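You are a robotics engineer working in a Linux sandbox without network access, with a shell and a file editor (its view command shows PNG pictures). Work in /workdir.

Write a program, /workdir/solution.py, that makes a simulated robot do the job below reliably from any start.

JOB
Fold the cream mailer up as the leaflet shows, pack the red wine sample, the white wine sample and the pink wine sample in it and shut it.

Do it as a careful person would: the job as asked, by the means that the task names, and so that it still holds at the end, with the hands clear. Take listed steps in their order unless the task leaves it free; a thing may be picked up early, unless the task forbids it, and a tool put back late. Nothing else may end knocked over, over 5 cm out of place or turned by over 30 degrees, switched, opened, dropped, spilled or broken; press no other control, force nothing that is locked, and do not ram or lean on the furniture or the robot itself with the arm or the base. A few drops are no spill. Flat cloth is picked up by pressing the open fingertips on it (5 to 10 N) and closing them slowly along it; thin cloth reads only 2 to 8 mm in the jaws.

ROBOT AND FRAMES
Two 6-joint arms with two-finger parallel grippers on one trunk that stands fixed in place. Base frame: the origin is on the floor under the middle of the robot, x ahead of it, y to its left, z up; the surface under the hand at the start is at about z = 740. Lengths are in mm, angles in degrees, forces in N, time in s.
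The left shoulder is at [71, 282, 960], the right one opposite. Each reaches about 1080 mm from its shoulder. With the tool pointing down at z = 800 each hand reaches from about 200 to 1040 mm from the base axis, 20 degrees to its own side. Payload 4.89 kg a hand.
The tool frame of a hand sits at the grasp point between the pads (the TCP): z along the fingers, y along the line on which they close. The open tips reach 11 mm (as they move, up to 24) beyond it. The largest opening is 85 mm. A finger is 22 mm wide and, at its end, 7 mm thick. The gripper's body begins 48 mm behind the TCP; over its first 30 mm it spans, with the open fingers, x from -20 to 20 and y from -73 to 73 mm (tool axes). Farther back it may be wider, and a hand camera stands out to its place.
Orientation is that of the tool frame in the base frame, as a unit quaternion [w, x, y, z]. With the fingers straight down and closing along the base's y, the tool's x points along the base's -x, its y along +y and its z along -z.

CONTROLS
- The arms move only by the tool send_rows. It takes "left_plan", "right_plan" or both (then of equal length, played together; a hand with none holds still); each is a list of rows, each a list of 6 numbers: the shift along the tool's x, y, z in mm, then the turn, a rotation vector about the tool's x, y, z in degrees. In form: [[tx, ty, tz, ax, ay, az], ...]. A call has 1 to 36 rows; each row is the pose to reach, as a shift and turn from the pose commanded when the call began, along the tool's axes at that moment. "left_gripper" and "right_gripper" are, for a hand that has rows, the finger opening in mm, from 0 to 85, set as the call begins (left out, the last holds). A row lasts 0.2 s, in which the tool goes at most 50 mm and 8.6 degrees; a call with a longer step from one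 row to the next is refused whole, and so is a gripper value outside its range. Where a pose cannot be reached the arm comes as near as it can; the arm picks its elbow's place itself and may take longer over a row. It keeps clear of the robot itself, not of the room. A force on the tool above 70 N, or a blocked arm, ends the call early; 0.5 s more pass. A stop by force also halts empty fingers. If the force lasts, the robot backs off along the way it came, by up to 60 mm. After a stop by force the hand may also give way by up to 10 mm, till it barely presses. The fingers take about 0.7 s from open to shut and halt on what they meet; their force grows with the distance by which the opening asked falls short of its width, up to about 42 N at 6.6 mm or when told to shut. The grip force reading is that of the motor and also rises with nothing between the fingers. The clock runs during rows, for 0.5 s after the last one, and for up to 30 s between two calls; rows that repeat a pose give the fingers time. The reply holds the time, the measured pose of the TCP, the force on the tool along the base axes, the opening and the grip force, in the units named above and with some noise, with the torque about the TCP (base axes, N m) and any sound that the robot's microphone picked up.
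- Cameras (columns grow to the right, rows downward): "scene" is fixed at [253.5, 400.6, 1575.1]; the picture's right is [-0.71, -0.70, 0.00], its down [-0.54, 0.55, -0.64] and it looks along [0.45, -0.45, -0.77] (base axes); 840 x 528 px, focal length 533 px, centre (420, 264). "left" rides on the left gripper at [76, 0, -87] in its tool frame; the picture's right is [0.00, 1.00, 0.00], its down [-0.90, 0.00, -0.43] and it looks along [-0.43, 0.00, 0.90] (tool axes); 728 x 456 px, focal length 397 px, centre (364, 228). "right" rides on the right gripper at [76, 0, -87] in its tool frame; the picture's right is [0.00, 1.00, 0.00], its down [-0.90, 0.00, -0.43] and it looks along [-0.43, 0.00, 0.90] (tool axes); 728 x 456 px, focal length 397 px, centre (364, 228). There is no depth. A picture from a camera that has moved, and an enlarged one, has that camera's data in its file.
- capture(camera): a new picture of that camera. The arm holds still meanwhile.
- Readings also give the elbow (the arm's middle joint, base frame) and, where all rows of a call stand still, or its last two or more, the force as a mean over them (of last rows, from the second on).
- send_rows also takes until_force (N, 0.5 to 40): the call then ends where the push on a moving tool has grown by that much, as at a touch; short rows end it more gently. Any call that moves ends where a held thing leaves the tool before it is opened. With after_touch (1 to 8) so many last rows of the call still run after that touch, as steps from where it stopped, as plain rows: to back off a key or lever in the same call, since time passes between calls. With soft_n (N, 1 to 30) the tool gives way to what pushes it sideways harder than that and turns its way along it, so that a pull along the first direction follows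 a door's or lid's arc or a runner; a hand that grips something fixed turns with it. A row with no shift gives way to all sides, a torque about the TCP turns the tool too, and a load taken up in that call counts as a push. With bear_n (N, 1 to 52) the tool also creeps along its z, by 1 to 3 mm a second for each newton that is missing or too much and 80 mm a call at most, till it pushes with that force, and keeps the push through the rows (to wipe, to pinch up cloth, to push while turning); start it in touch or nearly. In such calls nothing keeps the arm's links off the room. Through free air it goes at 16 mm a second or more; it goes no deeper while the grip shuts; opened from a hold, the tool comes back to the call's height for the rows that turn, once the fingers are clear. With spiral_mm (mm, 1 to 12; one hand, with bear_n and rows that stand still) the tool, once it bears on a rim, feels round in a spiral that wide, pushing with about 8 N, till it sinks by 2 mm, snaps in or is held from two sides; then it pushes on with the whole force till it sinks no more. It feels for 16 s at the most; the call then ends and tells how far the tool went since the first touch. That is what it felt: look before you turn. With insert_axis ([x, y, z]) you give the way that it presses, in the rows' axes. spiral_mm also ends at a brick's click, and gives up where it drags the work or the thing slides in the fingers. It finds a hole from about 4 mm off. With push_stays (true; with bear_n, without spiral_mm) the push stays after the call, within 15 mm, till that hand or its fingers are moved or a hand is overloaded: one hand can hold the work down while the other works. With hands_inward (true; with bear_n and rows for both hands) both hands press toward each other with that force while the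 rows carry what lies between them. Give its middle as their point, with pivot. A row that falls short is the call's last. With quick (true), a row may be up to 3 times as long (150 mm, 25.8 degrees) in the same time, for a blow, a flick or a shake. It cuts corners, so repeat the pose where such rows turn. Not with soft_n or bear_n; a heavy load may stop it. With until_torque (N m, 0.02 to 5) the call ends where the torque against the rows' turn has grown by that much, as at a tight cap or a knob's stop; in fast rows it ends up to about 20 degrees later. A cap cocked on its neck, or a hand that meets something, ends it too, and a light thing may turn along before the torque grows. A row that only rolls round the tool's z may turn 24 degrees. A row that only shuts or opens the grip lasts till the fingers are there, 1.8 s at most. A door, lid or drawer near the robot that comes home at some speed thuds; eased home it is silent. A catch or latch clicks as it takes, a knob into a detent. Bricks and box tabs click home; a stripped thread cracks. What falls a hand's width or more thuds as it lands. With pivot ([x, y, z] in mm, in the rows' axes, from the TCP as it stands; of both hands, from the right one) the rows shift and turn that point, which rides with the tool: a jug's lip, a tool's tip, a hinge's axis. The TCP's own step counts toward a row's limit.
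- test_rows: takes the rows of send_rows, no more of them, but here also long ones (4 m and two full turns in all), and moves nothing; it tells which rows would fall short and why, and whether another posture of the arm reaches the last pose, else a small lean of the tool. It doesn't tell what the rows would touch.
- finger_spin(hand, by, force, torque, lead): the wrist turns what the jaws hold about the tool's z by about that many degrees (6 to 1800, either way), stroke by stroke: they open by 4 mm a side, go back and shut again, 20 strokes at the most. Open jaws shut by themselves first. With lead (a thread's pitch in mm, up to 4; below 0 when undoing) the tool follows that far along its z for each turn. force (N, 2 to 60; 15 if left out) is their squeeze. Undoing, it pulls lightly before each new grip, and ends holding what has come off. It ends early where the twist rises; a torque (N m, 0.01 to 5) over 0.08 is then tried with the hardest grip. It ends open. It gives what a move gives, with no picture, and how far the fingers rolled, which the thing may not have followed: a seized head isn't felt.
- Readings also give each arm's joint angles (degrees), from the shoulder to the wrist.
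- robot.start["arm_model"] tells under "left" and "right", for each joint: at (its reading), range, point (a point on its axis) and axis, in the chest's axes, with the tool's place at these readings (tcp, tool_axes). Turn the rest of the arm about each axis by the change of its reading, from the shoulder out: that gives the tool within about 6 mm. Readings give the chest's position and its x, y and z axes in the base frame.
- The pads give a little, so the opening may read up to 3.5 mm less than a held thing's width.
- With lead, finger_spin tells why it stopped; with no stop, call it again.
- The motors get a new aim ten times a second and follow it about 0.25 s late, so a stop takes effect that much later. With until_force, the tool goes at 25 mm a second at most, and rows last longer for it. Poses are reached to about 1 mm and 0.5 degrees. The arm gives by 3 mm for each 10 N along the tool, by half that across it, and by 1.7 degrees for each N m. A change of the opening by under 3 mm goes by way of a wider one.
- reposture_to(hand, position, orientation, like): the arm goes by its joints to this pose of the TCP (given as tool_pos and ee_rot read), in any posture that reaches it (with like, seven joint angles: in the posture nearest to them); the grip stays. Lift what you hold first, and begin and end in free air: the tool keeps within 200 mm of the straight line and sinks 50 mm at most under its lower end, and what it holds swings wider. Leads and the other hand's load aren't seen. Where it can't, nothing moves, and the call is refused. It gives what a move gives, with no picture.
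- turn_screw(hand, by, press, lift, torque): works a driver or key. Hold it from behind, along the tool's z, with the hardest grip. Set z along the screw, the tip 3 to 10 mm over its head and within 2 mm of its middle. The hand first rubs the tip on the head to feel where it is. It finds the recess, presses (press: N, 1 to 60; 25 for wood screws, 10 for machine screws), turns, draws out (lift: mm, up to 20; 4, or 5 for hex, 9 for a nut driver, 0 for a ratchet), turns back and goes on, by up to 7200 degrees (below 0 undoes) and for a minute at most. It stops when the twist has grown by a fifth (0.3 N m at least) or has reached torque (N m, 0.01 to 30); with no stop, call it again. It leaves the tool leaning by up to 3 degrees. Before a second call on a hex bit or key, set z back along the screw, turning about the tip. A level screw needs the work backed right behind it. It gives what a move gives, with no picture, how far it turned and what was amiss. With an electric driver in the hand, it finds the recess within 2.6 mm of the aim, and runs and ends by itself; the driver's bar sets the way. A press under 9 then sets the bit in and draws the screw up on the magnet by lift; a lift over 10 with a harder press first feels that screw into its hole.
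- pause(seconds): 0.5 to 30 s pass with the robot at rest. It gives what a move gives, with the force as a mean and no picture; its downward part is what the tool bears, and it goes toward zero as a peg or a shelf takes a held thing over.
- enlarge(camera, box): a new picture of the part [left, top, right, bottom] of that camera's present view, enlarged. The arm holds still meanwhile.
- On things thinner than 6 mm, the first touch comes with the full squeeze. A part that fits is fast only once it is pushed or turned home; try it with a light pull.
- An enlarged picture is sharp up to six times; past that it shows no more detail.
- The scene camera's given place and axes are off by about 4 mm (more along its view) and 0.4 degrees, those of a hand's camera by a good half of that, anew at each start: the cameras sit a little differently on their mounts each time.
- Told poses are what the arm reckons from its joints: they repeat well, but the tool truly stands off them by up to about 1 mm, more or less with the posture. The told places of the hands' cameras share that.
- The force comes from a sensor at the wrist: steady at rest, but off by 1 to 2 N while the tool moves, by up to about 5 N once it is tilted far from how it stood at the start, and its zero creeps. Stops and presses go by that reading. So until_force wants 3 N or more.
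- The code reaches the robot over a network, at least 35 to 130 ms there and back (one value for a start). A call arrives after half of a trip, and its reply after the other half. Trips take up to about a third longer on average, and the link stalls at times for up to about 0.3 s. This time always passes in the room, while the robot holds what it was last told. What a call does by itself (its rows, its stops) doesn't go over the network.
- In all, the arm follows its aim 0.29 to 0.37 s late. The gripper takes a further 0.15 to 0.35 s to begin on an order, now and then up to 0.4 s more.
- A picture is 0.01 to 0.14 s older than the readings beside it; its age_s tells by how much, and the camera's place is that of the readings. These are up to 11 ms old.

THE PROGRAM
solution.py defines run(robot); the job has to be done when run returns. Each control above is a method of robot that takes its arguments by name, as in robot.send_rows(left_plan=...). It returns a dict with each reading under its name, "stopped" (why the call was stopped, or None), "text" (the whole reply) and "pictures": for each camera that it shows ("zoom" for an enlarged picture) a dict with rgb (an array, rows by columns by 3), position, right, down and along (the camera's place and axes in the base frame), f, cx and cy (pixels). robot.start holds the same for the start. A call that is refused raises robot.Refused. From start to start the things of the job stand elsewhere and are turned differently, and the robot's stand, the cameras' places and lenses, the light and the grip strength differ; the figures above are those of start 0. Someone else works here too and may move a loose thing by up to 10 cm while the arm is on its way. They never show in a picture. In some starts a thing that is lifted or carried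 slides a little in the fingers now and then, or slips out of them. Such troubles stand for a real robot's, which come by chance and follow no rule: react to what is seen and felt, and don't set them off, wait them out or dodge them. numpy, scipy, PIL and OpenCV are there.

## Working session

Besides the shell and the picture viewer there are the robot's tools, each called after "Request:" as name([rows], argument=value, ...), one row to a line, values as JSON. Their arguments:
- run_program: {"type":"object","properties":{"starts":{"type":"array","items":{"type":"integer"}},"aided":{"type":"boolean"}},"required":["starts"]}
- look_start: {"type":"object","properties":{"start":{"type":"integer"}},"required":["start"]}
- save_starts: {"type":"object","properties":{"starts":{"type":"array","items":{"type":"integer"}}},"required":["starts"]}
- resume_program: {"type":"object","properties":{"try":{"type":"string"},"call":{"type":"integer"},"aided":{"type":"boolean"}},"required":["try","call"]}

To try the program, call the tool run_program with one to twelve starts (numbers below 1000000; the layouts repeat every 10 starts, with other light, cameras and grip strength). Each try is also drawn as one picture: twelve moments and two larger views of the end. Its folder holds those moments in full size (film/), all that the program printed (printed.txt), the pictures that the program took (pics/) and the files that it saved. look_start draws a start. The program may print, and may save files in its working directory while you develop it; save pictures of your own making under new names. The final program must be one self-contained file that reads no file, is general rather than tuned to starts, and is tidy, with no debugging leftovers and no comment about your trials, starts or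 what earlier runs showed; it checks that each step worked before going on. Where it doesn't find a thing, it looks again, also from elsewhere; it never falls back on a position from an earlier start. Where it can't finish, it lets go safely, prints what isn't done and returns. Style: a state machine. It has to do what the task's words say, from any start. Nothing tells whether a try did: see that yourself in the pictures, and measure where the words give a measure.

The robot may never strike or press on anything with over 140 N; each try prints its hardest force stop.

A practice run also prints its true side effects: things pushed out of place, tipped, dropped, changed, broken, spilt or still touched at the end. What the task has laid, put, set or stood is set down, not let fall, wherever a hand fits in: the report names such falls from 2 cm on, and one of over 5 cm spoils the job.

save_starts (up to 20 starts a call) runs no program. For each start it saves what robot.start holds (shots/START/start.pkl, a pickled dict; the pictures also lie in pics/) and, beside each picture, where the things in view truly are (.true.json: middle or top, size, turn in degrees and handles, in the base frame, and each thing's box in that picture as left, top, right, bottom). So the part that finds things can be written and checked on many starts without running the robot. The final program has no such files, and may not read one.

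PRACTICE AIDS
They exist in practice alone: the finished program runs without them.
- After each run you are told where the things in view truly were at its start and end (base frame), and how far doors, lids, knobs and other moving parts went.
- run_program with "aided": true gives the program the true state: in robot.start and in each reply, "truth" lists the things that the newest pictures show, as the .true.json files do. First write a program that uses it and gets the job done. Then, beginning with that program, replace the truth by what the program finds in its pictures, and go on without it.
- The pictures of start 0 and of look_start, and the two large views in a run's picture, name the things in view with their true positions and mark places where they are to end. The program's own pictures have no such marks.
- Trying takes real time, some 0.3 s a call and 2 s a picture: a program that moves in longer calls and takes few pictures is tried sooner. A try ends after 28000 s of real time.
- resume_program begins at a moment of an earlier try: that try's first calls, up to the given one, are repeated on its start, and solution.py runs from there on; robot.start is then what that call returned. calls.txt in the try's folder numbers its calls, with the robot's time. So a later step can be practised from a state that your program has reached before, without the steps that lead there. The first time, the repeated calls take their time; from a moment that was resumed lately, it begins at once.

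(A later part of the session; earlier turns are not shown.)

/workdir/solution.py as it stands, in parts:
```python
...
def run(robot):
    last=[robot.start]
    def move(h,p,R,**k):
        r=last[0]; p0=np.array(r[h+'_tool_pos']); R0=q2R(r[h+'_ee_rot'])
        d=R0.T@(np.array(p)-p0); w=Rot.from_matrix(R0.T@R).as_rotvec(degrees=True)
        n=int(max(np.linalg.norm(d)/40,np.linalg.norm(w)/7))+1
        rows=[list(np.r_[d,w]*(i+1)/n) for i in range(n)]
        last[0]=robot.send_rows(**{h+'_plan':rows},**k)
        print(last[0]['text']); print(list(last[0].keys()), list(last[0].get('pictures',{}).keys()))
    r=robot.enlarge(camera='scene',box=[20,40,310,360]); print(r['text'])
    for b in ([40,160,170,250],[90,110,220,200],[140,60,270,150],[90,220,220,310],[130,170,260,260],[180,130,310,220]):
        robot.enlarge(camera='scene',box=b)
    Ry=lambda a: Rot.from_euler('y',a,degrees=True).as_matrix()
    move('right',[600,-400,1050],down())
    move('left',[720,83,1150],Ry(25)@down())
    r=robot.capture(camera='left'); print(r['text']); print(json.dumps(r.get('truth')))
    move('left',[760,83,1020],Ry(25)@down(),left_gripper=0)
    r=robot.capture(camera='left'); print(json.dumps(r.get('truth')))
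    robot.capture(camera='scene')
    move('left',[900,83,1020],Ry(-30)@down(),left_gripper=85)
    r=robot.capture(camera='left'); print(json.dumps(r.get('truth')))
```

```bash
cd /workdir; ls runs/002_start3 runs/002_start3/*/; cat runs/002_start3/calls.txt; cut -c1-300 runs/002_start3/printed.txt | head -80
```

```text
runs/002_start3:
calls.txt
film
film.png
pics
printed.txt
solution.py

runs/002_start3/film/:
00_0s.png
01_0s.png
02_6s.png
03_6s.png
04_6s.png
05_6s.png
06_8s.png
07_8s.png
08_8s.png
09_8s.png
10_11s.png
11_11s.png

runs/002_start3/pics/:
000_left.json
000_left.png
000_right.json
000_right.png
000_scene.json
000_scene.png
001_zoom.json
001_zoom.png
002_zoom.json
002_zoom.png
003_zoom.json
003_zoom.png
004_zoom.json
004_zoom.png
005_zoom.json
005_zoom.png
006_zoom.json
006_zoom.png
007_zoom.json
007_zoom.png
011_left.json
011_left.png
013_left.json
013_left.png
014_scene.json
014_scene.png
016_left.json
016_left.png
1 0.1 s enlarge
2 0.3 s enlarge
3 0.4 s enlarge
4 0.6 s enlarge
5 0.7 s enlarge
6 0.8 s enlarge
7 1.0 s enlarge
8 3.0 s send_rows
9 5.7 s send_rows
10 5.8 s capture
11 7.7 s send_rows
12 7.8 s capture
13 8.0 s capture
14 10.3 s send_rows
15 10.5 s capture
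1.65 times; it has an f, cx and cy of its own
time_s: 3.0
left_tool_pos: [551.1, 317.9, 997.3]
left_ee_rot: [0.0, 0.0, 1.0, 0.0]
left_force: [0.0, 0.3, 0.7]
left_moment: [-0.06, 0.0, -0.01]
left_finger_gap: 85.2
left_finger_force: 0.0
left_joint angles: [-3.8, 2.6, 0.0, 109.1, 111.7, 90.0, -3.8]
left_elbow: [80.1, 413.9, 1385.0]
right_tool_pos: [599.9, -399.6, 1049.7]
right_ee_rot: [0.001, 0.001, 1.0, 0.002]
right_force: [0.0, 0.3, 0.2]
right_moment: [-0.07, 0.0, 0.0]
right_finger_gap: 85.2
right_finger_force: 0.0
right_joint angles: [-12.3, 5.7, 0.0, 97.8, 103.5, 89.8, -12.2]
right_elbow: [102.0, -422.1, 1383.0]
right joints allow a turn about the tool's z of: [180.0, -160.0]
chest position: [-0.1, 0.0, 959.7]
chest axes: [[1.0, -0.0001, 0.0], [0.0001, 1.0, 0.0], [0.0, 0.0, 1.0]]
['stopped', 'text', 'time_s', 'left_tool_pos', 'left_ee_rot', 'left_force', 'left_moment', 'left_finger_gap', 'left_finger_force', 'left_joint angles', 'left_elbow', 'right_tool_pos', 'right_ee_rot', 'right_force', 'right_moment', 'right_finger_gap', 'right_finger_force', 'right_joint angles', 'righ
time_s: 5.7
left_tool_pos: [701.4, 108.4, 1132.9]
left_ee_rot: [-0.191, 0.001, 0.982, -0.001]
left_force: [0.3, 0.2, 0.9]
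left_moment: [0.02, -0.02, -0.03]
left_finger_gap: 85.2
left_finger_force: 0.0
left_joint angles: [13.4, 55.3, 0.0, 5.4, 39.2, 85.0, 12.2]
left_elbow: [398.0, 332.1, 1202.0]
left hand out of reach, approached as far as the arm can: row 9 (row 9: joint 3 at its end (1 is at the shoulder); short by 36.0 mm and 3.0 degrees)
right_tool_pos: [600.0, -399.7, 1049.8]
right_ee_rot: [0.0, 0.001, 1.0, 0.0]
right_force: [0.5, 0.2, 0.2]
right_moment: [-0.02, 0.05, 0.01]
right_finger_gap: 85.2
right_finger_force: 0.0
right_joint angles: [-12.2, 5.7, 0.0, 97.8, 103.5, 90.0, -12.2]
right_elbow: [103.1, -422.1, 1383.0]
left joints allow a turn about the tool's z of: [180.0, -160.0]
chest position: [-0.1, 0.1, 959.7]
chest axes: [[1.0, -0.0001, 0.0], [0.0001, 1.0, -0.0001], [0.0, 0.0001, 1.0]]
['stopped', 'text', 'time_s', 'left_tool_pos', 'left_ee_rot', 'left_force', 'left_moment', 'left_finger_gap', 'left_finger_force', 'left_joint angles', 'left_elbow', 'left hand out of reach, approached as far as the arm can', 'right_tool_pos', 'right_ee_rot', 'right_force', 'right_moment', 'right_fi
taken
[{"name": "cream mailer", "centre": [714.0, 83.0, 741.0], "size": [206.0, 117.0, 3.0], "yaw": -84.0, "tilt": 0, "foot_top_z": [740.0, 743.0]}, {"name": "red wine sample", "centre": [801.0, 374.0, 748.0], "size": [46.0, 96.0, 17.0], "yaw": -155.0, "tilt": 0, "foot_top_z": [740.0, 757.0]}, {"name": "c
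time_s: 7.7
left_tool_pos: [718.9, 100.4, 1094.7]
left_ee_rot: [-0.199, 0.002, 0.98, -0.001]
left_force: [0.5, 0.1, 0.9]
left_moment: [0.01, 0.05, 0.0]
left_finger_gap: 0.0
left_finger_force: 24.2
left_joint angles: [13.5, 60.3, 0.0, 1.5, 39.5, 84.7, 12.4]
left_elbow: [417.0, 327.0, 1171.0]
left hand out of reach, approached as far as the arm can: row 2 (row 2: joint 3 at its end (1 is at the shoulder); short by 22.0 mm and 1.0 degrees)
right_tool_pos: [599.9, -399.7, 1049.8]
right_ee_rot: [0.0, 0.001, 1.0, 0.0]
right_force: [-0.3, 0.3, 0.1]
right_moment: [-0.06, -0.04, 0.01]
right_finger_gap: 85.2
right_finger_force: 0.0
right_joint angles: [-12.2, 5.7, 0.0, 97.8, 103.5, 90.0, -12.2]
right_elbow: [103.1, -422.1, 1383.0]
left joints allow a turn about the tool's z of: [180.0, -160.0]
chest position: [-0.1, 0.0, 959.7]
chest axes: [[1.0, 0.0, 0.0], [0.0, 1.0, 0.0], [0.0, 0.0, 1.0]]
['stopped', 'text', 'time_s', 'left_tool_pos', 'left_ee_rot', 'left_force', 'left_moment', 'left_finger_gap', 'left_finger_force', 'left_joint angles', 'left_elbow', 'left hand out of reach, approached as far as the arm can', 'right_tool_pos', 'right_ee_rot', 'right_force', 'right_moment', 'right_fi
[{"name": "cream mailer", "centre": [714.0, 83.0, 741.0], "size": [206.0, 117.0, 3.0], "yaw": -84.0, "tilt": 0, "foot_top_z": [740.0, 743.0]}, {"name": "red wine sample", "centre": [801.0, 374.0, 748.0], "size": [46.0, 96.0, 17.0], "yaw": -155.0, "tilt": 0, "foot_top_z": [740.0, 757.0]}, {"name": "c
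time_s: 10.3
left_tool_pos: [900.7, 83.9, 1019.4]
left_ee_rot: [0.257, -0.002, 0.966, 0.001]
left_force: [-0.5, 0.9, -0.6]
left_moment: [-0.18, -0.14, 0.01]
left_finger_gap: 84.9
left_finger_force: 0.1
left_joint angles: [15.4, 46.9, 0.0, 53.2, 129.0, 97.7, 13.7]
left_elbow: [358.0, 331.0, 1250.0]
right_tool_pos: [599.9, -399.7, 1049.8]
right_ee_rot: [0.0, 0.001, 1.0, 0.0]
```

```bash
cd /workdir; python3 -c "
from PIL import Image
W=Image.new('RGB',(1680,1700))
for i in range(6):
    im=Image.open(f'runs/002_start3/pics/00{i+2}_zoom.png'); print(im.size)
    W.paste(im,((i%2)*840,(i//2)*560))
W.save('pics/leaf.png')
"
```

```text
(840, 528)
(840, 528)
(840, 528)
(840, 528)
(840, 528)
(840, 528)
```

View /workdir/pics/leaf.png

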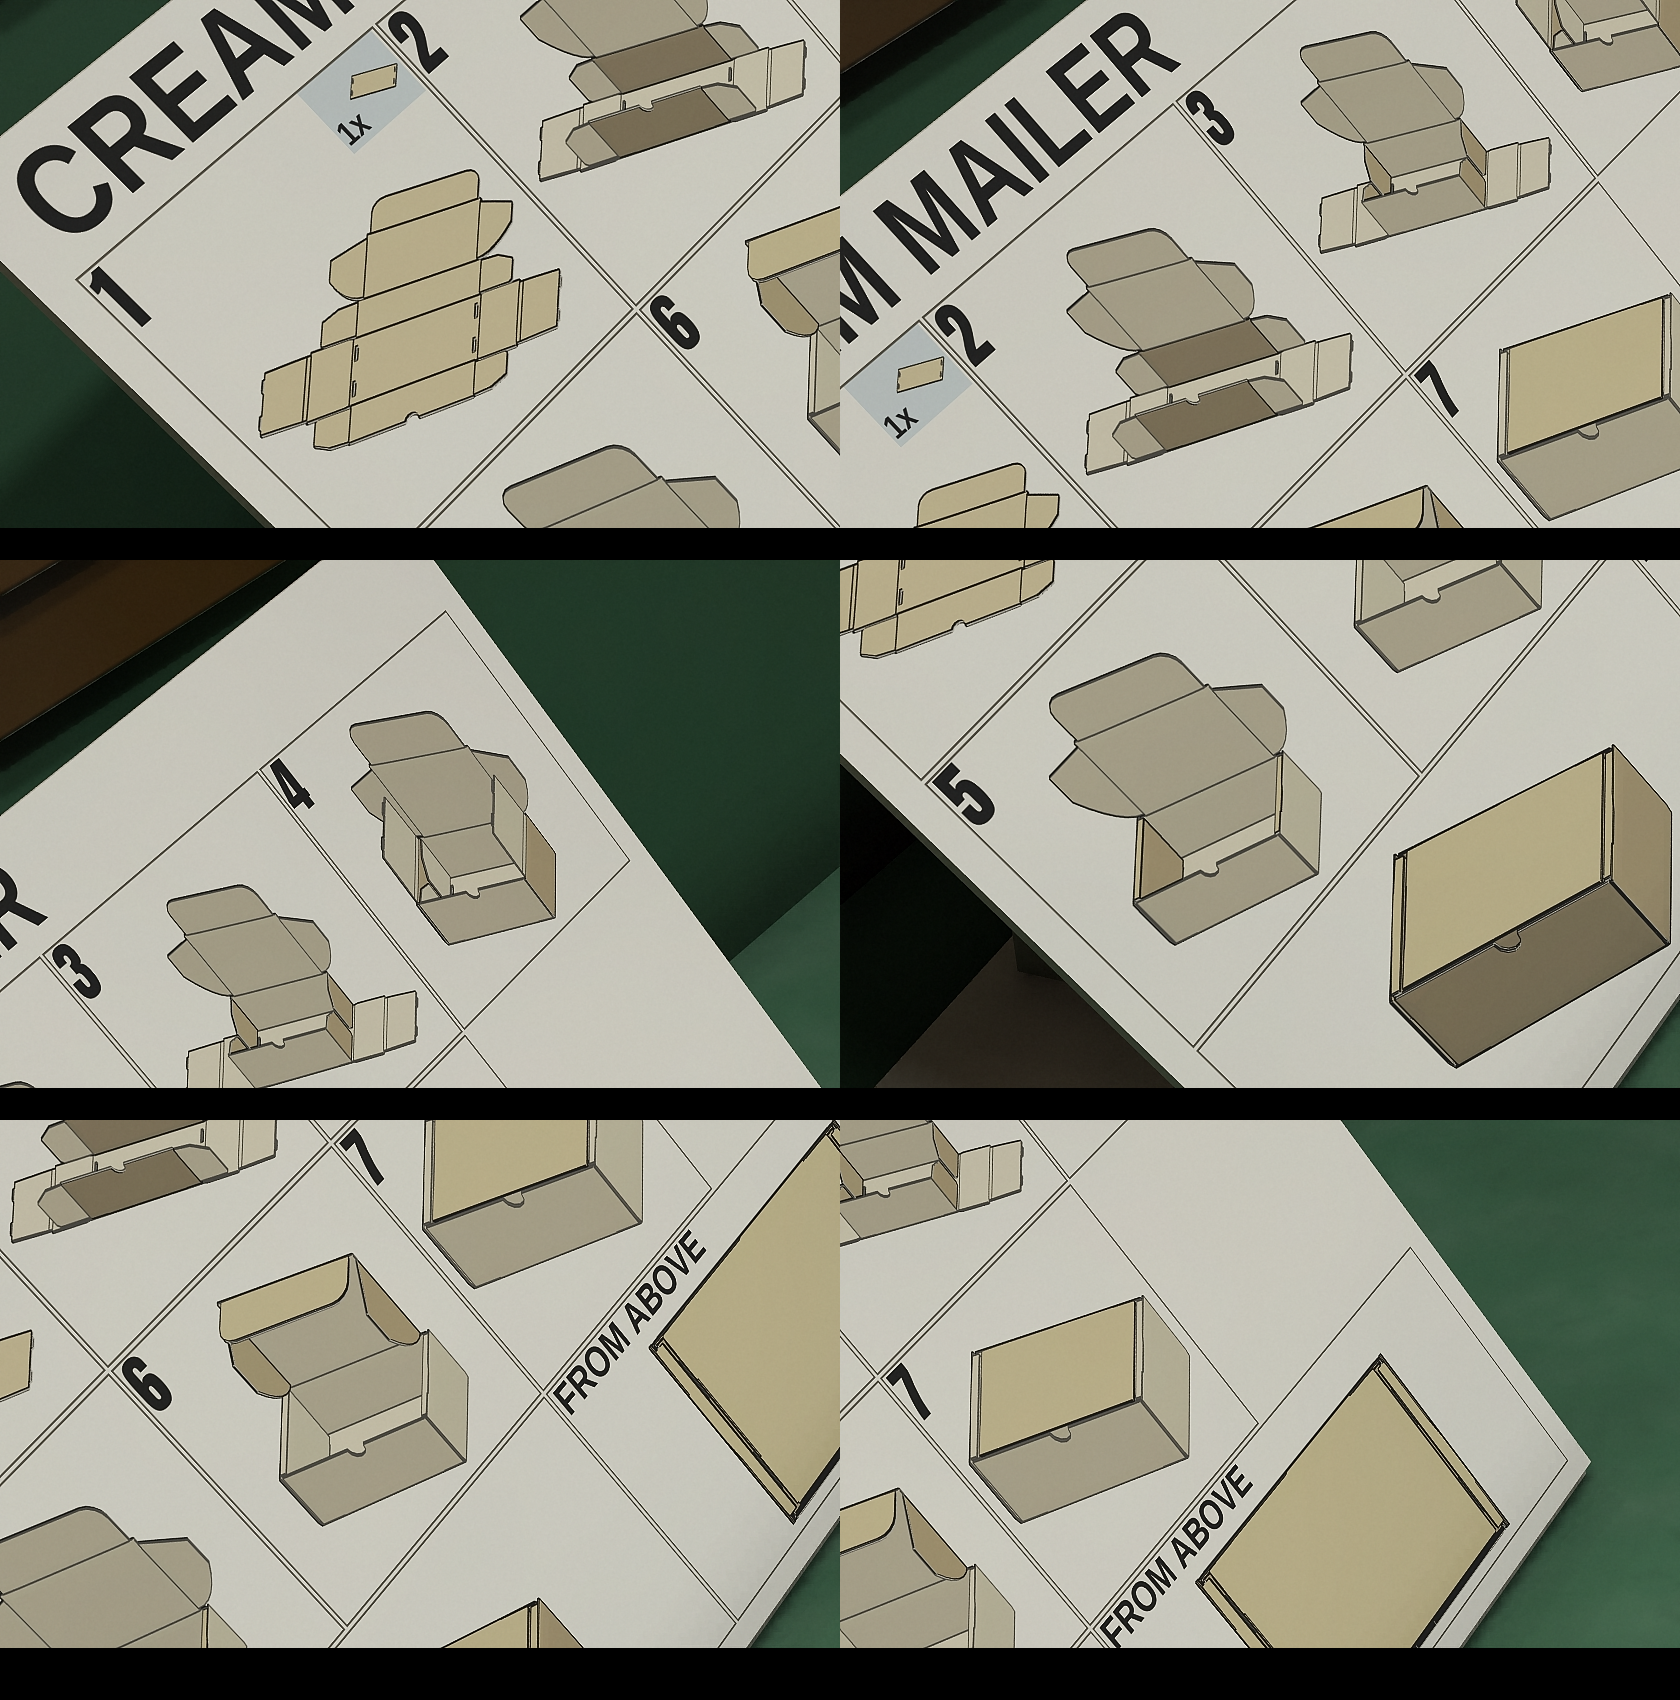

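View /workdir/runs/002_start3/pics/011_left.png

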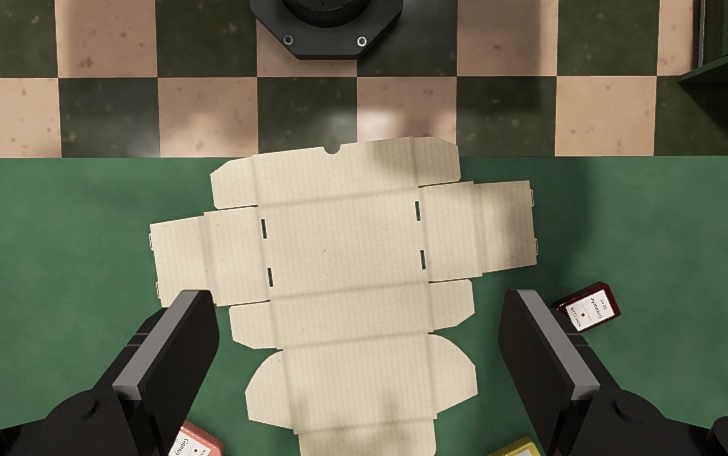

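View /workdir/runs/002_start3/pics/016_left.png

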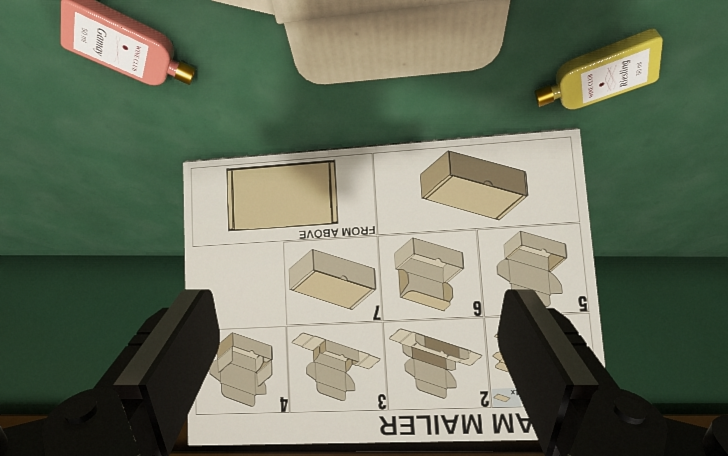

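View /workdir/runs/002_start3/film.png

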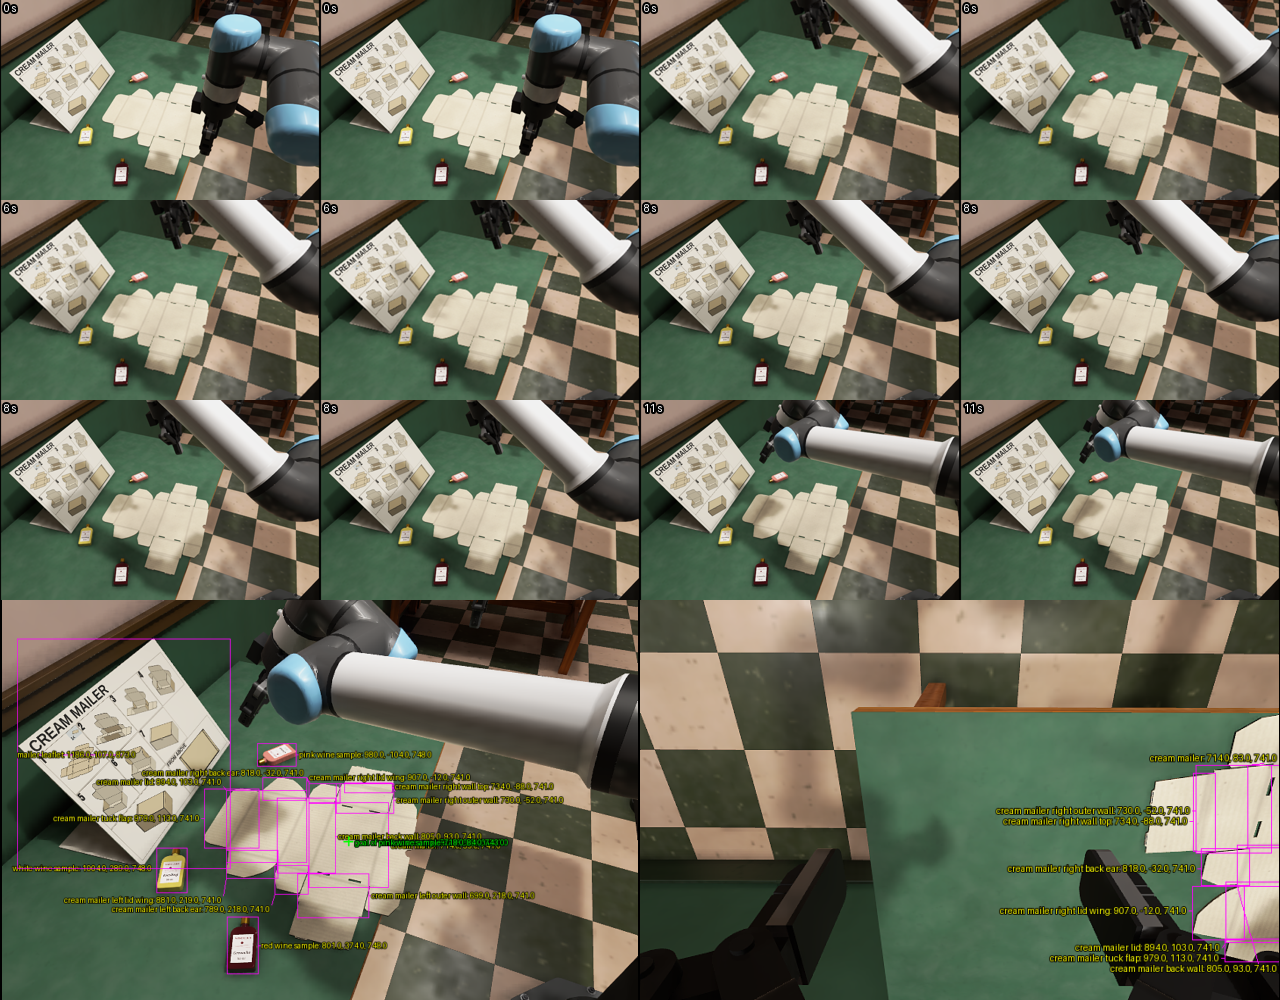

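```bash
cd /workdir; ls; ls runs; python3 - <<'EOF'
import json,numpy as np
from collections import defaultdict
D=defaultdict(list)
for i in range(10):
  T={}
  for c in ['scene','left','right']:
    for t in json.load(open(f'shots/{i}/pics/000_{c}.true.json'))['things']: T[t['name']]=t
  m=T['cream mailer']; a=np.radians(m['yaw']); R=np.array([[np.cos(a),-np.sin(a)],[np.sin(a),np.cos(a)]])
  for n,t in T.items():
    if 'moves' in t:
      f=lambda p:R.T@(np.array(p[:2])-m['centre'][:2])
      D[n].append(np.r_[f(t['pivot']),f(t['centre']),f(t.get('handles',[t['centre']])[0]),R.T@np.array(t['axis'][:2])])
for n,v in D.items(): print(n.ljust(32),len(v),np.round(np.mean(v,0),1))
import pickle
for i in (0,3):
  s=pickle.load(open(f'shots/{i}/start.pkl','rb')); print(s['arm_model'])
EOF
```

```text
pics
runs
shots
solution.py
start0
002_start3
cream mailer right front ear     9 [100.1 -91.8 125.8 -89.5 146.5 -85.7   0.   -1. ]
cream mailer right inner wall    8 [ 1.750e+02  2.000e-01  2.071e+02  0.000e+00  2.314e+02  1.000e-01
  0.000e+00 -1.000e+00]
cream mailer right wall top      9 [168.2   0.2 171.9   0.2 171.9   0.2   0.   -1. ]
cream mailer right outer wall    10 [ 1.033e+02  1.000e-01  1.360e+02  3.000e-01  1.360e+02  3.000e-01
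  0.000e+00 -1.000e+00]
cream mailer left inner wall     8 [-1.752e+02 -2.000e-01 -2.072e+02 -3.000e-01 -2.314e+02 -4.000e-01
 -0.000e+00  1.000e+00]
cream mailer right back ear      6 [ 99.5  91.8 125.8  89.6 146.3  85.9   0.   -1. ]
cream mailer front wall          8 [ -0.1 -58.6   0.2 -90.9   0.2 -90.9  -1.   -0. ]
cream mailer left front ear      8 [ -99.8  -92.  -126.1  -89.9 -146.3  -86.2   -0.     1. ]
cream mailer left wall top       9 [-168.3   -0.5 -171.9   -0.5 -171.9   -0.5   -0.     1. ]
cream mailer left outer wall     10 [-103.4   -0.2 -136.1   -0.4 -136.1   -0.4   -0.     1. ]
cream mailer back wall           6 [-0.2 58.4 -0.2 90.9 -0.2 90.9  1.   0. ]
cream mailer right lid wing      4 [ 91.5 178.9 115.8 181.1 139.5 193.1   0.   -1. ]
cream mailer left back ear       6 [-100.2   91.3 -126.2   89.4 -146.7   85.3   -0.     1. ]
cream mailer tuck flap           2 [ -0.6 237.   -0.7 266.6  -0.7 287.3   1.    0. ]
cream mailer left lid wing       4 [ -92.6  178.5 -116.6  180.5 -140.3  192.4   -0.     1. ]
cream mailer lid                 2 [ -0.7 123.7  -0.8 180.8  -0.8 180.8   1.    0. ]
{'left': {'at': [-4.41, 22.05, 0.0, 85.85, 107.9, 90.0, -4.41], 'range': [[-170.0, 170.0], [-95.0, 112.0], [0.0, 0.0], [2.0, 164.0], [-66.0, 273.0], [-170.0, 170.0], [-175.0, 175.0]], 'point': [[60.0, 420.0, 0.0], [70.6, 282.4, 0.0], [70.6, 282.4, 0.0], [219.6, 425.3, 393.9], [591.5, 454.0, 273.4], [601.3, 327.4, 273.4], [701.0, 335.1, 173.4]], 'axis': [[0.0, 0.0, -1.0], [-0.077, 0.997, 0.0], [0.0, 0.0, 0.0], [-0.077, 0.997, 0.0], [0.077, -0.997, 0.0], [0.997, 0.077, 0.0], [0.0, -0.0001, 1.0]], 'slides': [False, False, False, False, False, False, False], 'tcp': [701.0, 335.1, 31.4], 'tool_axes': [[-1.0, -0.0002, 0.0], [-0.0002, 1.0, 0.0], [0.0, 0.0001, -1.0]]}, 'right': {'at':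 [3.46, 8.11, 0.0, 96.12, 104.2, 89.97, 3.44], 'range': [[-170.0, 170.0], [-95.0, 112.0], [0.0, 0.0], [2.0, 164.0], [-66.0, 273.0], [-170.0, 170.0], [-175.0, 175.0]], 'point': [[60.0, -420.0, 0.0], [51.7, -282.3, 0.0], [51.7, -282.3, 0.0], [119.5, -409.4, 420.7], [498.7, -386.5, 324.3], [491.1, -259.7, 324.3], [590.8, -253.6, 224.3]], 'axis': [[0.0, 0.0, 1.0], [-0.0603, 0.9982, 0.0], [0.0, 0.0, 0.0], [-0.0603, 0.9982, 0.0], [0.0603, -0.9982, 0.0], [-0.9982, -0.0603, 0.0006], [-0.0006, 0.0005, -1.0]], 'slides': [False, False, False, False, False, False, False], 'tcp': [590.7, -253.6, 82.2], 'tool_axes': [[-1.0, -0.0003, 0.0006], [-0.0003, 1.0, 0.0005], [-0.0006, 0.0005, -1.0]]}}
{'left': {'at': [-3.74, 2.63, 0.0, 109.13, 111.73, 89.98, -3.72], 'range': [[-170.0, 170.0], [-95.0, 112.0], [0.0, 0.0], [2.0, 164.0], [-66.0, 273.0], [-170.0, 170.0], [-175.0, 175.0]], 'point': [[60.0, 420.0, 0.0], [69.0, 282.3, 0.0], [69.0, 282.3, 0.0], [79.9, 414.3, 424.6], [443.2, 438.1, 279.3], [451.5, 311.3, 279.3], [551.3, 317.8, 179.2]], 'axis': [[0.0, 0.0, -1.0], [-0.0653, 0.9979, 0.0], [0.0, 0.0, 0.0], [-0.0653, 0.9979, 0.0], [0.0653, -0.9979, 0.0], [0.9979, 0.0653, -0.0004], [0.0004, 0.0004, 1.0]], 'slides': [False, False, False, False, False, False, False], 'tcp': [551.2, 317.8, 37.2], 'tool_axes': [[-1.0, -0.0003, 0.0004], [-0.0003, 1.0, -0.0004], [-0.0004, -0.0004, -1.0]]}, 'right': {'at': [10.43, 13.39, 0.0, 86.03, 99.43, 89.97, 10.47], 'range': [[-170.0, 170.0], [-95.0, 112.0], [0.0, 0.0], [2.0, 164.0], [-66.0, 273.0], [-170.0, 170.0], [-175.0, 175.0]], 'point': [[60.0, -420.0, 0.0], [35.0, -284.3, 0.0], [35.0, -284.3, 0.0], [155.5, -395.3, 413.5], [535.8, -325.3, 349.3], [512.9, -200.4, 349.3], [611.2, -182.2, 249.4]], 'axis': [[0.0, 0.0, 1.0], [-0.181, 0.9835, 0.0], [0.0, 0.0, 0.0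], [-0.181, 0.9835, 0.0], [0.181, -0.9835, 0.0], [-0.9835, -0.181, -0.0002], [0.0001, 0.0006, -1.0]], 'slides': [False, False, False, False, False, False, False], 'tcp': [611.2, -182.2, 107.3], 'tool_axes': [[-1.0, 0.0007, -0.0001], [0.0007, 1.0, 0.0006], [0.0001, 0.0006, -1.0]]}}
```

```bash
mkdir -p /workdir/dev; cd /workdir/dev; cat > lib0.py <<'EOF'
import numpy as np, json, pickle, time
from scipy.spatial.transform import Rotation as Rot
np.set_printoptions(precision=1, suppress=True, linewidth=200)
def q2R(q): return Rot.from_quat([q[1],q[2],q[3],q[0]]).as_matrix()
def unit(v):
    v=np.asarray(v,float); return v/np.linalg.norm(v)
def rot(axis,deg): return Rot.from_rotvec(unit(axis)*np.radians(deg)).as_matrix()
X,Y,Z=np.eye(3)
def frame(z,x):
    z=unit(z); x=unit(np.asarray(x,float)-z*np.dot(x,z)); return np.c_[x,np.cross(z,x),z]
def T(p,R=np.eye(3)):
    M=np.eye(4); M[:3,:3]=R; M[:3,3]=p; return M
inv=np.linalg.inv
def mix(A,B,s,pt=(0,0,0)):
    pt=np.asarray(pt,float)
    R=A[:3,:3]@Rot.from_rotvec(Rot.from_matrix(A[:3,:3].T@B[:3,:3]).as_rotvec()*s).as_matrix()
    a=A[:3,3]+A[:3,:3]@pt; b=B[:3,3]+B[:3,:3]@pt
    return T(a+(b-a)*s-R@pt,R)
def dist(A,B): return np.linalg.norm(A[:3,3]-B[:3,3]), np.degrees(Rot.from_matrix(A[:3,:3].T@B[:3,:3]).magnitude())
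def cosd(a): return np.cos(np.radians(a))
def sind(a): return np.sin(np.radians(a))
def V(*a): return np.array(a,float)
class Bot:
    def __init__(s,robot):
        s.robot=robot; s.r=robot.start; s.cmd={h:s.pose(h) for h in('left','right')}; s.truth={}; s.note(robot.start); s.n=0; s.B=np.eye(4)
    def pose(s,h): return T(s.r[h+'_tool_pos'],q2R(s.r[h+'_ee_rot']))
    def note(s,r):
        s.fresh={t['name'].replace('cream mailer ','').replace('cream mailer','base'):t for t in r.get('truth') or []}
        s.truth.update(s.fresh)
    def box(s):
        m=s.truth['base']; return T([m['centre'][0],m['centre'][1],740],rot(Z,m['yaw']))
    def look(s,*cams,tag=''):
        F={}
        for c in cams:
            r=s.robot.capture(camera=c); s.n+=1; s.note(r); F.update(s.fresh)
        ab=lambda n:''.join(w[0] for w in n.split())+('' if n!='lid' else 'id')
        b=F.get('base')
        print(f'#{s.n} LOOK',tag,{ab(n):t['now'] for n,t in sorted(F.items()) if 'now' in t}, b and (b['centre'],b['yaw'],b['tilt']))
        return r
    def play(s,paths,grip={},v=40,w=7,hold=0,tag='',**kw):
        cur={h:s.cmd[h] for h in paths}; rows={h:[] for h in paths}
        paths={h:(p if isinstance(p,list) else [p]) for h,p in paths.items()}
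        for i in range(max(map(len,paths.values()))):
            nxt={h:p[min(i,len(p)-1)] for h,p in paths.items()}
            n=max(1,int(np.ceil(max(max(dist(cur[h],nxt[h])[0]/v,dist(cur[h],nxt[h])[1]/w) for h in paths)-1e-6)))
            for h in paths: rows[h]+=[mix(cur[h],nxt[h],(k+1)/n) for k in range(n)]
            cur=nxt
        for h in paths: rows[h]+=[rows[h][-1]]*hold
        N=len(next(iter(rows.values())))
        for a in range(0,N,36):
            args=dict(kw)
            for h in paths:
                I=inv(s.cmd[h]); L=[]
                for P in rows[h][a:a+36]:
                    D=I@P; L.append([float(x) for x in np.r_[D[:3,3],Rot.from_matrix(D[:3,:3]).as_rotvec(degrees=True)]])
                args[h+'_plan']=L
                if h in grip and a==0: args[h+'_gripper']=grip[h]
            s.r=r=s.robot.send_rows(**args); s.n+=1
            extra=[l for l in r['text'].split('\n') if not any(l.startswith(k) for k in('time_s','left_','right_','chest','left joints allow','right joints allow'))]
            odd=r['stopped'] or any('out of reach' in l for l in extra) or 'bear_n' in kw or 'soft_n' in kw
            for h in paths: s.cmd[h]=s.pose(h) if odd else rows[h][a:a+36][-1]
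            s.show(paths,tag,extra)
            if r['stopped']: break
        return r
    def show(s,hs,tag,extra=''):
        r=s.r; Bi=inv(s.B); o=f"#{s.n} t={r['time_s']} {tag}"
        for h in hs:
            P=s.pose(h); o+=f" | {h[0]} tip{(Bi@P@[0,0,TIP,1])[:3]} F{Bi[:3,:3]@r[h+'_force']} g{r[h+'_finger_gap']} e{Bi[:3,:3]@(P[:3,3]-s.cmd[h][:3,3])}"
        print(o,r['stopped'] or '',extra or '')
    def go(s,h,path,g=None,**kw): return s.play({h:path},{} if g is None else {h:g},**kw)
    def tip(s,p,z,x,pt=None):
        R=frame(z,x); pt=V(0,0,TIP) if pt is None else np.asarray(pt,float)
        return s.B@T(np.asarray(p,float)-R@pt,R)
    def shifted(s,h,d): return T(s.B[:3,:3]@np.asarray(d,float))@s.cmd[h]
TIP=24.0
EOF
cat > mk.sh <<'EOF'
#!/bin/bash
cd /workdir/dev; cat "$@" > ../solution.py; python3 -m py_compile ../solution.py
EOF
chmod +x mk.sh
cat > e1.py <<'EOF'
def run(robot):
    b=Bot(robot); b.B=b.box()
    b.play({'right':T([600,-300,1000],frame(-Z,-X)),'left':b.tip([-80,-30,150],-Z,-Y)},{'left':85,'right':0})
    b.look('left')
    b.go('left',b.tip([-80,160,150],-Z,-Y)); b.look('left')
    b.go('left',b.tip([-170,20,70],-Z,-Y)); b.look('left')
    # look at the right gripper with the left camera
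    b.play({'left':T([600,250,900],frame([0,-1,-0.45],Z)),'right':T([600,-60,900],frame(-Z,-X))})
    b.look('left')
    b.go('right',T([600,-60,900],frame(-Z,-Y))); b.look('left')
    b.go('right',T([600,-60,900],frame(-Z,-Y)),g=85,hold=4); b.look('left')
    b.go('right',T([600,-60,900],frame(-Z,-Y)),g=46,hold=4); b.look('left')
    b.play({'left':b.tip([-270,0,60],-Z,-Y),'right':b.tip([60,0,60],[-0.5,0,-1],-Y)},{'left':0,'right':0})
    b.go('left',b.tip([-270,0,10],-Z,-Y))
    b.go('left',b.tip([-270,0,-10],-Z,-Y),v=1,until_force=4)
    b.go('left',b.cmd['left'],hold=3)
    for k in range(4): b.go('left',b.shifted('left',[0,0,0.5]),hold=3)
    b.go('right',b.tip([60,0,15],[-0.5,0,-1],-Y))
    b.go('right',b.tip([60,0,-10],[-0.5,0,-1],-Y),v=1,until_force=10)
    b.go('right',b.cmd['right'],hold=3)
    b.look('left','right')
    print(b.r['text'])
EOF
./mk.sh lib0.py e1.py
```

```text
(no output)
```

Request:
run_program(starts=[3], aided=true)

```text
start 3: the program ran to its end; ended at 45 s after 27 calls; force stops 0; side effects: club box is still touched; picture: runs/003_start3/film.png
truly, at the start (base frame, mm): cream mailer middle [714.0, 83.0, 741.0], turned -84.0 degrees; red wine sample middle [801.0, 374.0, 748.0], turned -155.0 degrees; cream mailer inside top [718.0, 84.0, 743.0], turned -84.0 degrees; white wine sample middle [1004.0, 289.0, 748.0], turned -152.0 degrees; pink wine sample middle [980.0, -104.0, 748.0], turned -32.0 degrees; cream mailer left front ear middle [611.0, 198.0, 741.0], turned to -0.0 degrees (shut 90.0, open 0.0); cream mailer left inner wall middle [691.0, 289.0, 741.0], turned to 0.0 degrees (shut 90.0, open 0.0); cream mailer left wall top middle [695.0, 254.0, 741.0], turned to 0.0 degrees (shut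 90.0, open 0.0); cream mailer left outer wall middle [699.0, 218.0, 741.0], turned to -0.0 degrees (shut 90.0, open 0.0); cream mailer right front ear middle [639.0, -52.0, 741.0], turned to -0.0 degrees (shut 90.0, open 0.0); cream mailer right inner wall middle [737.0, -123.0, 741.0], turned to 0.0 degrees (shut 90.0, open 0.0); cream mailer right wall top middle [734.0, -88.0, 741.0], turned to 0.0 degrees (shut 90.0, open 0.0); cream mailer front wall middle [624.0, 73.0, 741.0], turned to 0.0 degrees (shut 90.0, open 0.0); cream mailer left back ear middle [789.0, 218.0, 741.0], turned to 0.0 degrees (shut 90.0, open 0.0); cream mailer right outer wall middle [730.0, -52.0, 741.0], turned to -0.0 degrees (shut 90.0, open 0.0); cream mailer right back ear middle [818.0, -32.0, 741.0], turned to 0.0 degrees (shut 90.0, open 0.0)
truly, at the end (base frame, mm): cream mailer middle [714.0, 83.0, 741.0], turned -84.0 degrees; red wine sample middle [801.0, 374.0, 748.0], turned -155.0 degrees; cream mailer inside top [718.0, 84.0, 743.0], turned -84.0 degrees; white wine sample middle [1004.0, 289.0, 748.0], turned -152.0 degrees; pink wine sample middle [980.0, -104.0, 748.0], turned -32.0 degrees; cream mailer left inner wall middle [691.0, 289.0, 741.0], turned to -0.0 degrees (shut 90.0, open 0.0); cream mailer right outer wall middle [730.0, -52.0, 742.0], turned to 0.0 degrees (shut 90.0, open 0.0); cream mailer left wall top middle [695.0, 254.0, 741.0], turned to -0.0 degrees (shut 90.0, open 0.0); cream mailer right wall top middle [734.0, -88.0, 742.0], turned to -0.0 degrees (shut 90.0, open 0.0); cream mailer right front ear middle [639.0, -52.0, 742.0], turned to 0.0 degrees (shut 90.0, open 0.0); cream mailer right back ear middle [818.0, -32.0, 742.0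], turned to 0.0 degrees (shut 90.0, open 0.0); cream mailer front wall middle [624.0, 73.0, 742.0], turned to 0.0 degrees (shut 90.0, open 0.0); cream mailer back wall middle [805.0, 93.0, 741.0], turned to -0.0 degrees (shut 90.0, open 0.0); cream mailer left outer wall middle [699.0, 218.0, 741.0], turned to -0.0 degrees (shut 90.0, open 0.0); cream mailer right inner wall middle [737.0, -123.0, 742.0], turned to -0.0 degrees (shut 90.0, open 0.0); cream mailer left back ear middle [789.0, 218.0, 741.0], turned to 0.0 degrees (shut 90.0, open 0.0)
truly, parts that move: cream mailer left front ear turns from 90 (shut) to 0 (open) degrees: -0 at the start, -0 to -0 on the way, -0 at the end; cream mailer left inner wall turns from 90 (shut) to 0 (open) degrees: 0 at the start, 0 to 0 on the way, -0 at the end; cream mailer left wall top turns from 90 (shut) to 0 (open) degrees: 0 at the start, 0 to 0 on the way, -0 at the end; cream mailer left outer wall turns from 90 (shut) to 0 (open) degrees: -0 at the start, -0 to -0 on the way, -0 at the end; cream mailer right front ear turns from 90 (shut) to 0 (open) degrees: -0 at the start, -0 to -0 on the way, 0 at the end; cream mailer right inner wall turns from 90 (shut) to 0 (open) degrees: 0 at the start, 0 to 0 on the way, -0 at the end; cream mailer right wall top turns from 90 (shut) to 0 (open) degrees: 0 at the start, 0 to 0 on the way, -0 at the end; cream mailer front wall turns from 90 (shut) to 0 (open) degrees: 0 at the start, 0 to 0 on the way, 0 at the end
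-0.7  0.4 -0.2]  
#16 t=26.4  | l tip[-269.7    0.2    9.5] F[-0.4  0.   0.7] g0.0 e[ 0.4  0.3 -0.5]  
#17 t=29.7  | l tip[-269.4   -0.4    0.1] F[-0.2 -0.2  0.9] g0.0 e[0. 0. 0.] stopped in row 14 (left hand): the force on the tool changed by as much as was asked; the commanded pose now lies on the row's line, as far along as the tool got ["stopped in row 14 (left hand): the force on the tool changed by as much as was asked; the commanded pose now lies on the row's line, as far along as the tool got"]
#18 t=31.3  | l tip[-269.4   -0.4    0.1] F[-0.5 -0.3  0.4] g0.0 e[0. 0. 0.]  
#19 t=32.8  | l tip[-269.4   -0.4    0.1] F[-0.6  0.1  0.4] g0.0 e[ 0.   0.  -0.5]  
#20 t=34.4  | l tip[-269.5   -0.2    1.1] F[-0.4 -0.2  0.5] g0.0 e[-0.1  0.2  0. ]  
#21 t=36.0  | l tip[-269.5   -0.2    1.1] F[-0.3 -0.3  0.7] g0.0 e[-0.1  0.2 -0.5]  
#22 t=37.5  | l tip[-269.5   -0.2    2.1] F[-0.5 -0.1  0.4] g0.0 e[-0.1  0.2  0. ]  
#23 t=38.7  | r tip[59.2 -0.  15.3] F[-0.4  0.8  1.2] g0.0 e[-0.8 -0.   0.2]  
#24 t=42.8  | r tip[59.4  0.5  4.5] F[-1.3 -0.4  3.3] g0.0 e[0. 0. 0.] stopped in row 18 (right hand): the force on the tool changed by as much as was asked; the commanded pose now lies on the row's line, as far along as the tool got ["stopped in row 18 (right hand): the force on the tool changed by as much as was asked; the commanded pose now lies on the row's line, as far along as the tool got"]
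#25 t=44.4  | r tip[59.4  0.4  4.5] F[-1.  -0.2  3. ] g0.0 e[-0.  -0.1  0. ]  
#27 LOOK  {'bw': -0.0, 'fw': 0.0, 'lbe': 0.0, 'liw': -0.0, 'low': -0.0, 'lwt': -0.0, 'rbe': 0.0, 'rfe': 0.0, 'riw': -0.0, 'row': 0.0, 'rwt': -0.0} ([714.0, 83.0, 741.0], -84.0, 0)
time_s: 44.4
left_tool_pos: [685.6, 351.0, 766.1]
left_ee_rot: [-0.002, -0.052, 0.999, 0.0]
left_force: [0.3, 0.4, 0.1]
left_mean force: [0.16, 0.53, 0.18]
left_moment: [-0.09, 0.04, 0.01]
left_finger_gap: 0.0
left_finger_force: 25.1
left_joint angles: [-6.0, 36.7, 0.0, 101.4, 138.0, 90.0, 0.0]
left_elbow: [314.0, 440.0, 1301.0]
right_tool_pos: [721.8, 13.2, 765.9]
right_ee_rot: [-0.013, -0.05, 0.971, 0.231]
right_force: [-0.3, 1.0, 3.0]
right_mean force: [-0.28, 1.31, 3.16]
right_moment: [-0.09, -0.01, -0.01]
right_finger_gap: 0.0
right_finger_force: 23.5
right_joint angles: [15.4, 51.7, 0.0, 77.8, 134.2, 63.6, 10.7]
right_elbow: [380.0, -325.0, 1223.2]
right joints allow a turn about the tool's z of: [160.0, -180.0]
chest position: [-0.2, 0.0, 959.7]
chest axes: [[1.0, 0.0, 0.0001], [0.0, 1.0, 0.0], [-0.0001, 0.0, 1.0]]
```

```bash
cd /workdir; cut -c1-260 runs/003_start3/printed.txt | head -20; ls runs/003_start3/pics; cat > dev/mont.py <<'EOF'
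import sys,glob
from PIL import Image,ImageDraw
# mont.py out cols scale files...
out,cols,sc=sys.argv[1],int(sys.argv[2]),float(sys.argv[3]); fs=sys.argv[4:]
ims=[Image.open(f).convert('RGB') for f in fs]
w=int(max(i.width for i in ims)*sc); h=int(max(i.height for i in ims)*sc)
W=Image.new('RGB',(w*cols,h*((len(ims)+cols-1)//cols)))
for k,(f,i) in enumerate(zip(fs,ims)):
    i=i.resize((int(i.width*sc),int(i.height*sc)),Image.LANCZOS); ImageDraw.Draw(i).text((4,4),f.split('/')[-1][:-4],fill=(255,255,0),font_size=16)
    W.paste(i,((k%cols)*w,(k//cols)*h))
W.save('/workdir/pics/'+out+'.png')
EOF
python3 dev/mont.py m 2 1 $(ls runs/003_start3/pics/*left.png | tail -n +2)
```

```text
#1 t=2.9  | r tip[ 368.3 -153.3  235.6] F[-0.1  0.1 -0.1] g0.0 e[-0.6  0.1 -0.4] | l tip[-80.9 -30.1 150.7] F[-0.3  0.   0.3] g85.2 e[-1.   0.   0.7]  
#2 LOOK  {'bw': -0.0, 'fw': 0.0, 'lbe': 0.0, 'lfe': -0.0, 'liw': 0.0, 'llw': 0.0, 'low': -0.0, 'lwt': 0.0, 'lid': -0.0, 'rfe': -0.0, 'row': -0.0} ([714.0, 83.0, 741.0], -84.0, 0)
#3 t=5.7  | l tip[-80.4 159.9 149.8] F[-0.6  0.1  0.4] g85.2 e[-0.4 -0.1 -0.2]  
#4 LOOK  {'bw': -0.0, 'lbe': 0.0, 'lfe': -0.0, 'liw': 0.0, 'llw': 0.0, 'low': -0.0, 'lwt': 0.0, 'lid': -0.0, 'rbe': 0.0, 'rlw': 0.0, 'tf': -0.0} ([714.0, 83.0, 741.0], -84.0, 0)
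#5 t=7.6  | l tip[-170.1   19.9   70.1] F[-0.4 -0.1  0.2] g85.2 e[-0.2 -0.2  0.1]  
#6 LOOK  {'bw': -0.0, 'fw': 0.0, 'lbe': 0.0, 'lfe': -0.0, 'liw': 0.0, 'llw': 0.0, 'low': -0.0, 'lwt': 0.0, 'lid': -0.0, 'rbe': 0.0, 'tf': -0.0} ([714.0, 83.0, 741.0], -84.0, 0)
#7 t=12.4  | l tip[-156.4  -98.1  150.2] F[-1.3 -0.3  1.3] g85.2 e[-0.2  0.1  0.1] | r tip[ 129.8 -128.   135.8] F[0.1 0.1 0. ] g0.0 e[-0.4  0.3 -0.2]  
#8 LOOK  {'fw': 0.0, 'lbe': 0.0, 'lfe': -0.0, 'liw': 0.0, 'low': -0.0, 'lwt': 0.0, 'rbe': 0.0, 'rfe': -0.0, 'riw': 0.0, 'row': -0.0, 'rwt': 0.0} ([714.0, 83.0, 741.0], -84.0, 0)
#9 t=15.9  | r tip[ 130.1 -128.3  135.3] F[-0.5  0.3  0.1] g0.0 e[-0.2  0.1 -0.7]  
#10 LOOK  {'fw': 0.0, 'lbe': 0.0, 'lfe': -0.0, 'liw': 0.0, 'low': -0.0, 'lwt': 0.0, 'rbe': 0.0, 'rfe': -0.0, 'riw': 0.0, 'row': -0.0, 'rwt': 0.0} ([714.0, 83.0, 741.0], -84.0, 0)
#11 t=18.6  | r tip[ 130.  -128.3  135.4] F[-0.1  0.1 -0.1] g85.2 e[-0.3  0.1 -0.6]  
#12 LOOK  {'fw': 0.0, 'lbe': 0.0, 'lfe': -0.0, 'liw': 0.0, 'low': -0.0, 'lwt': 0.0, 'rbe': 0.0, 'rfe': -0.0, 'riw': 0.0, 'row': -0.0, 'rwt': 0.0} ([714.0, 83.0, 741.0], -84.0, 0)
#13 t=21.1  | r tip[ 130.  -128.4  135.4] F[0.  0.1 0.4] g46.5 e[-0.3  0.  -0.6]  
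#14 LOOK  {'fw': 0.0, 'lbe': 0.0, 'lfe': -0.0, 'liw': 0.0, 'low': -0.0, 'lwt': 0.0, 'rbe': 0.0, 'rfe': -0.0, 'riw': 0.0, 'row': -0.0, 'rwt': 0.0} ([714.0, 83.0, 741.0], -84.0, 0)
#15 t=25.2  | l tip[-269.9    0.    60.1] F[-0.3 -0.1  0.3] g0.0 e[0.1 0.1 0.1] | r tip[59.3  0.3 59.8] F[-0.2 -0.5  0.3] g0.0 e[-0.7  0.4 -0.2]  
#16 t=26.4  | l tip[-269.7    0.2    9.5] F[-0.4  0.   0.7] g0.0 e[ 0.4  0.3 -0.5]  
#17 t=29.7  | l tip[-269.4   -0.4    0.1] F[-0.2 -0.2  0.9] g0.0 e[0. 0. 0.] stopped in row 14 (left hand): the force on the tool changed by as much as was asked; the commanded pose now lies on the row's line, as far along as the tool got ["stopped in row 14 (
#18 t=31.3  | l tip[-269.4   -0.4    0.1] F[-0.5 -0.3  0.4] g0.0 e[0. 0. 0.]  
#19 t=32.8  | l tip[-269.4   -0.4    0.1] F[-0.6  0.1  0.4] g0.0 e[ 0.   0.  -0.5]  
#20 t=34.4  | l tip[-269.5   -0.2    1.1] F[-0.4 -0.2  0.5] g0.0 e[-0.1  0.2  0. ]  
000_left.json
000_left.png
000_right.json
000_right.png
000_scene.json
000_scene.png
002_left.json
002_left.png
005_left.json
005_left.png
007_left.json
007_left.png
010_left.json
010_left.png
012_left.json
012_left.png
015_left.json
015_left.png
017_left.json
017_left.png
033_left.json
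033_left.png
034_right.json
034_right.png
```

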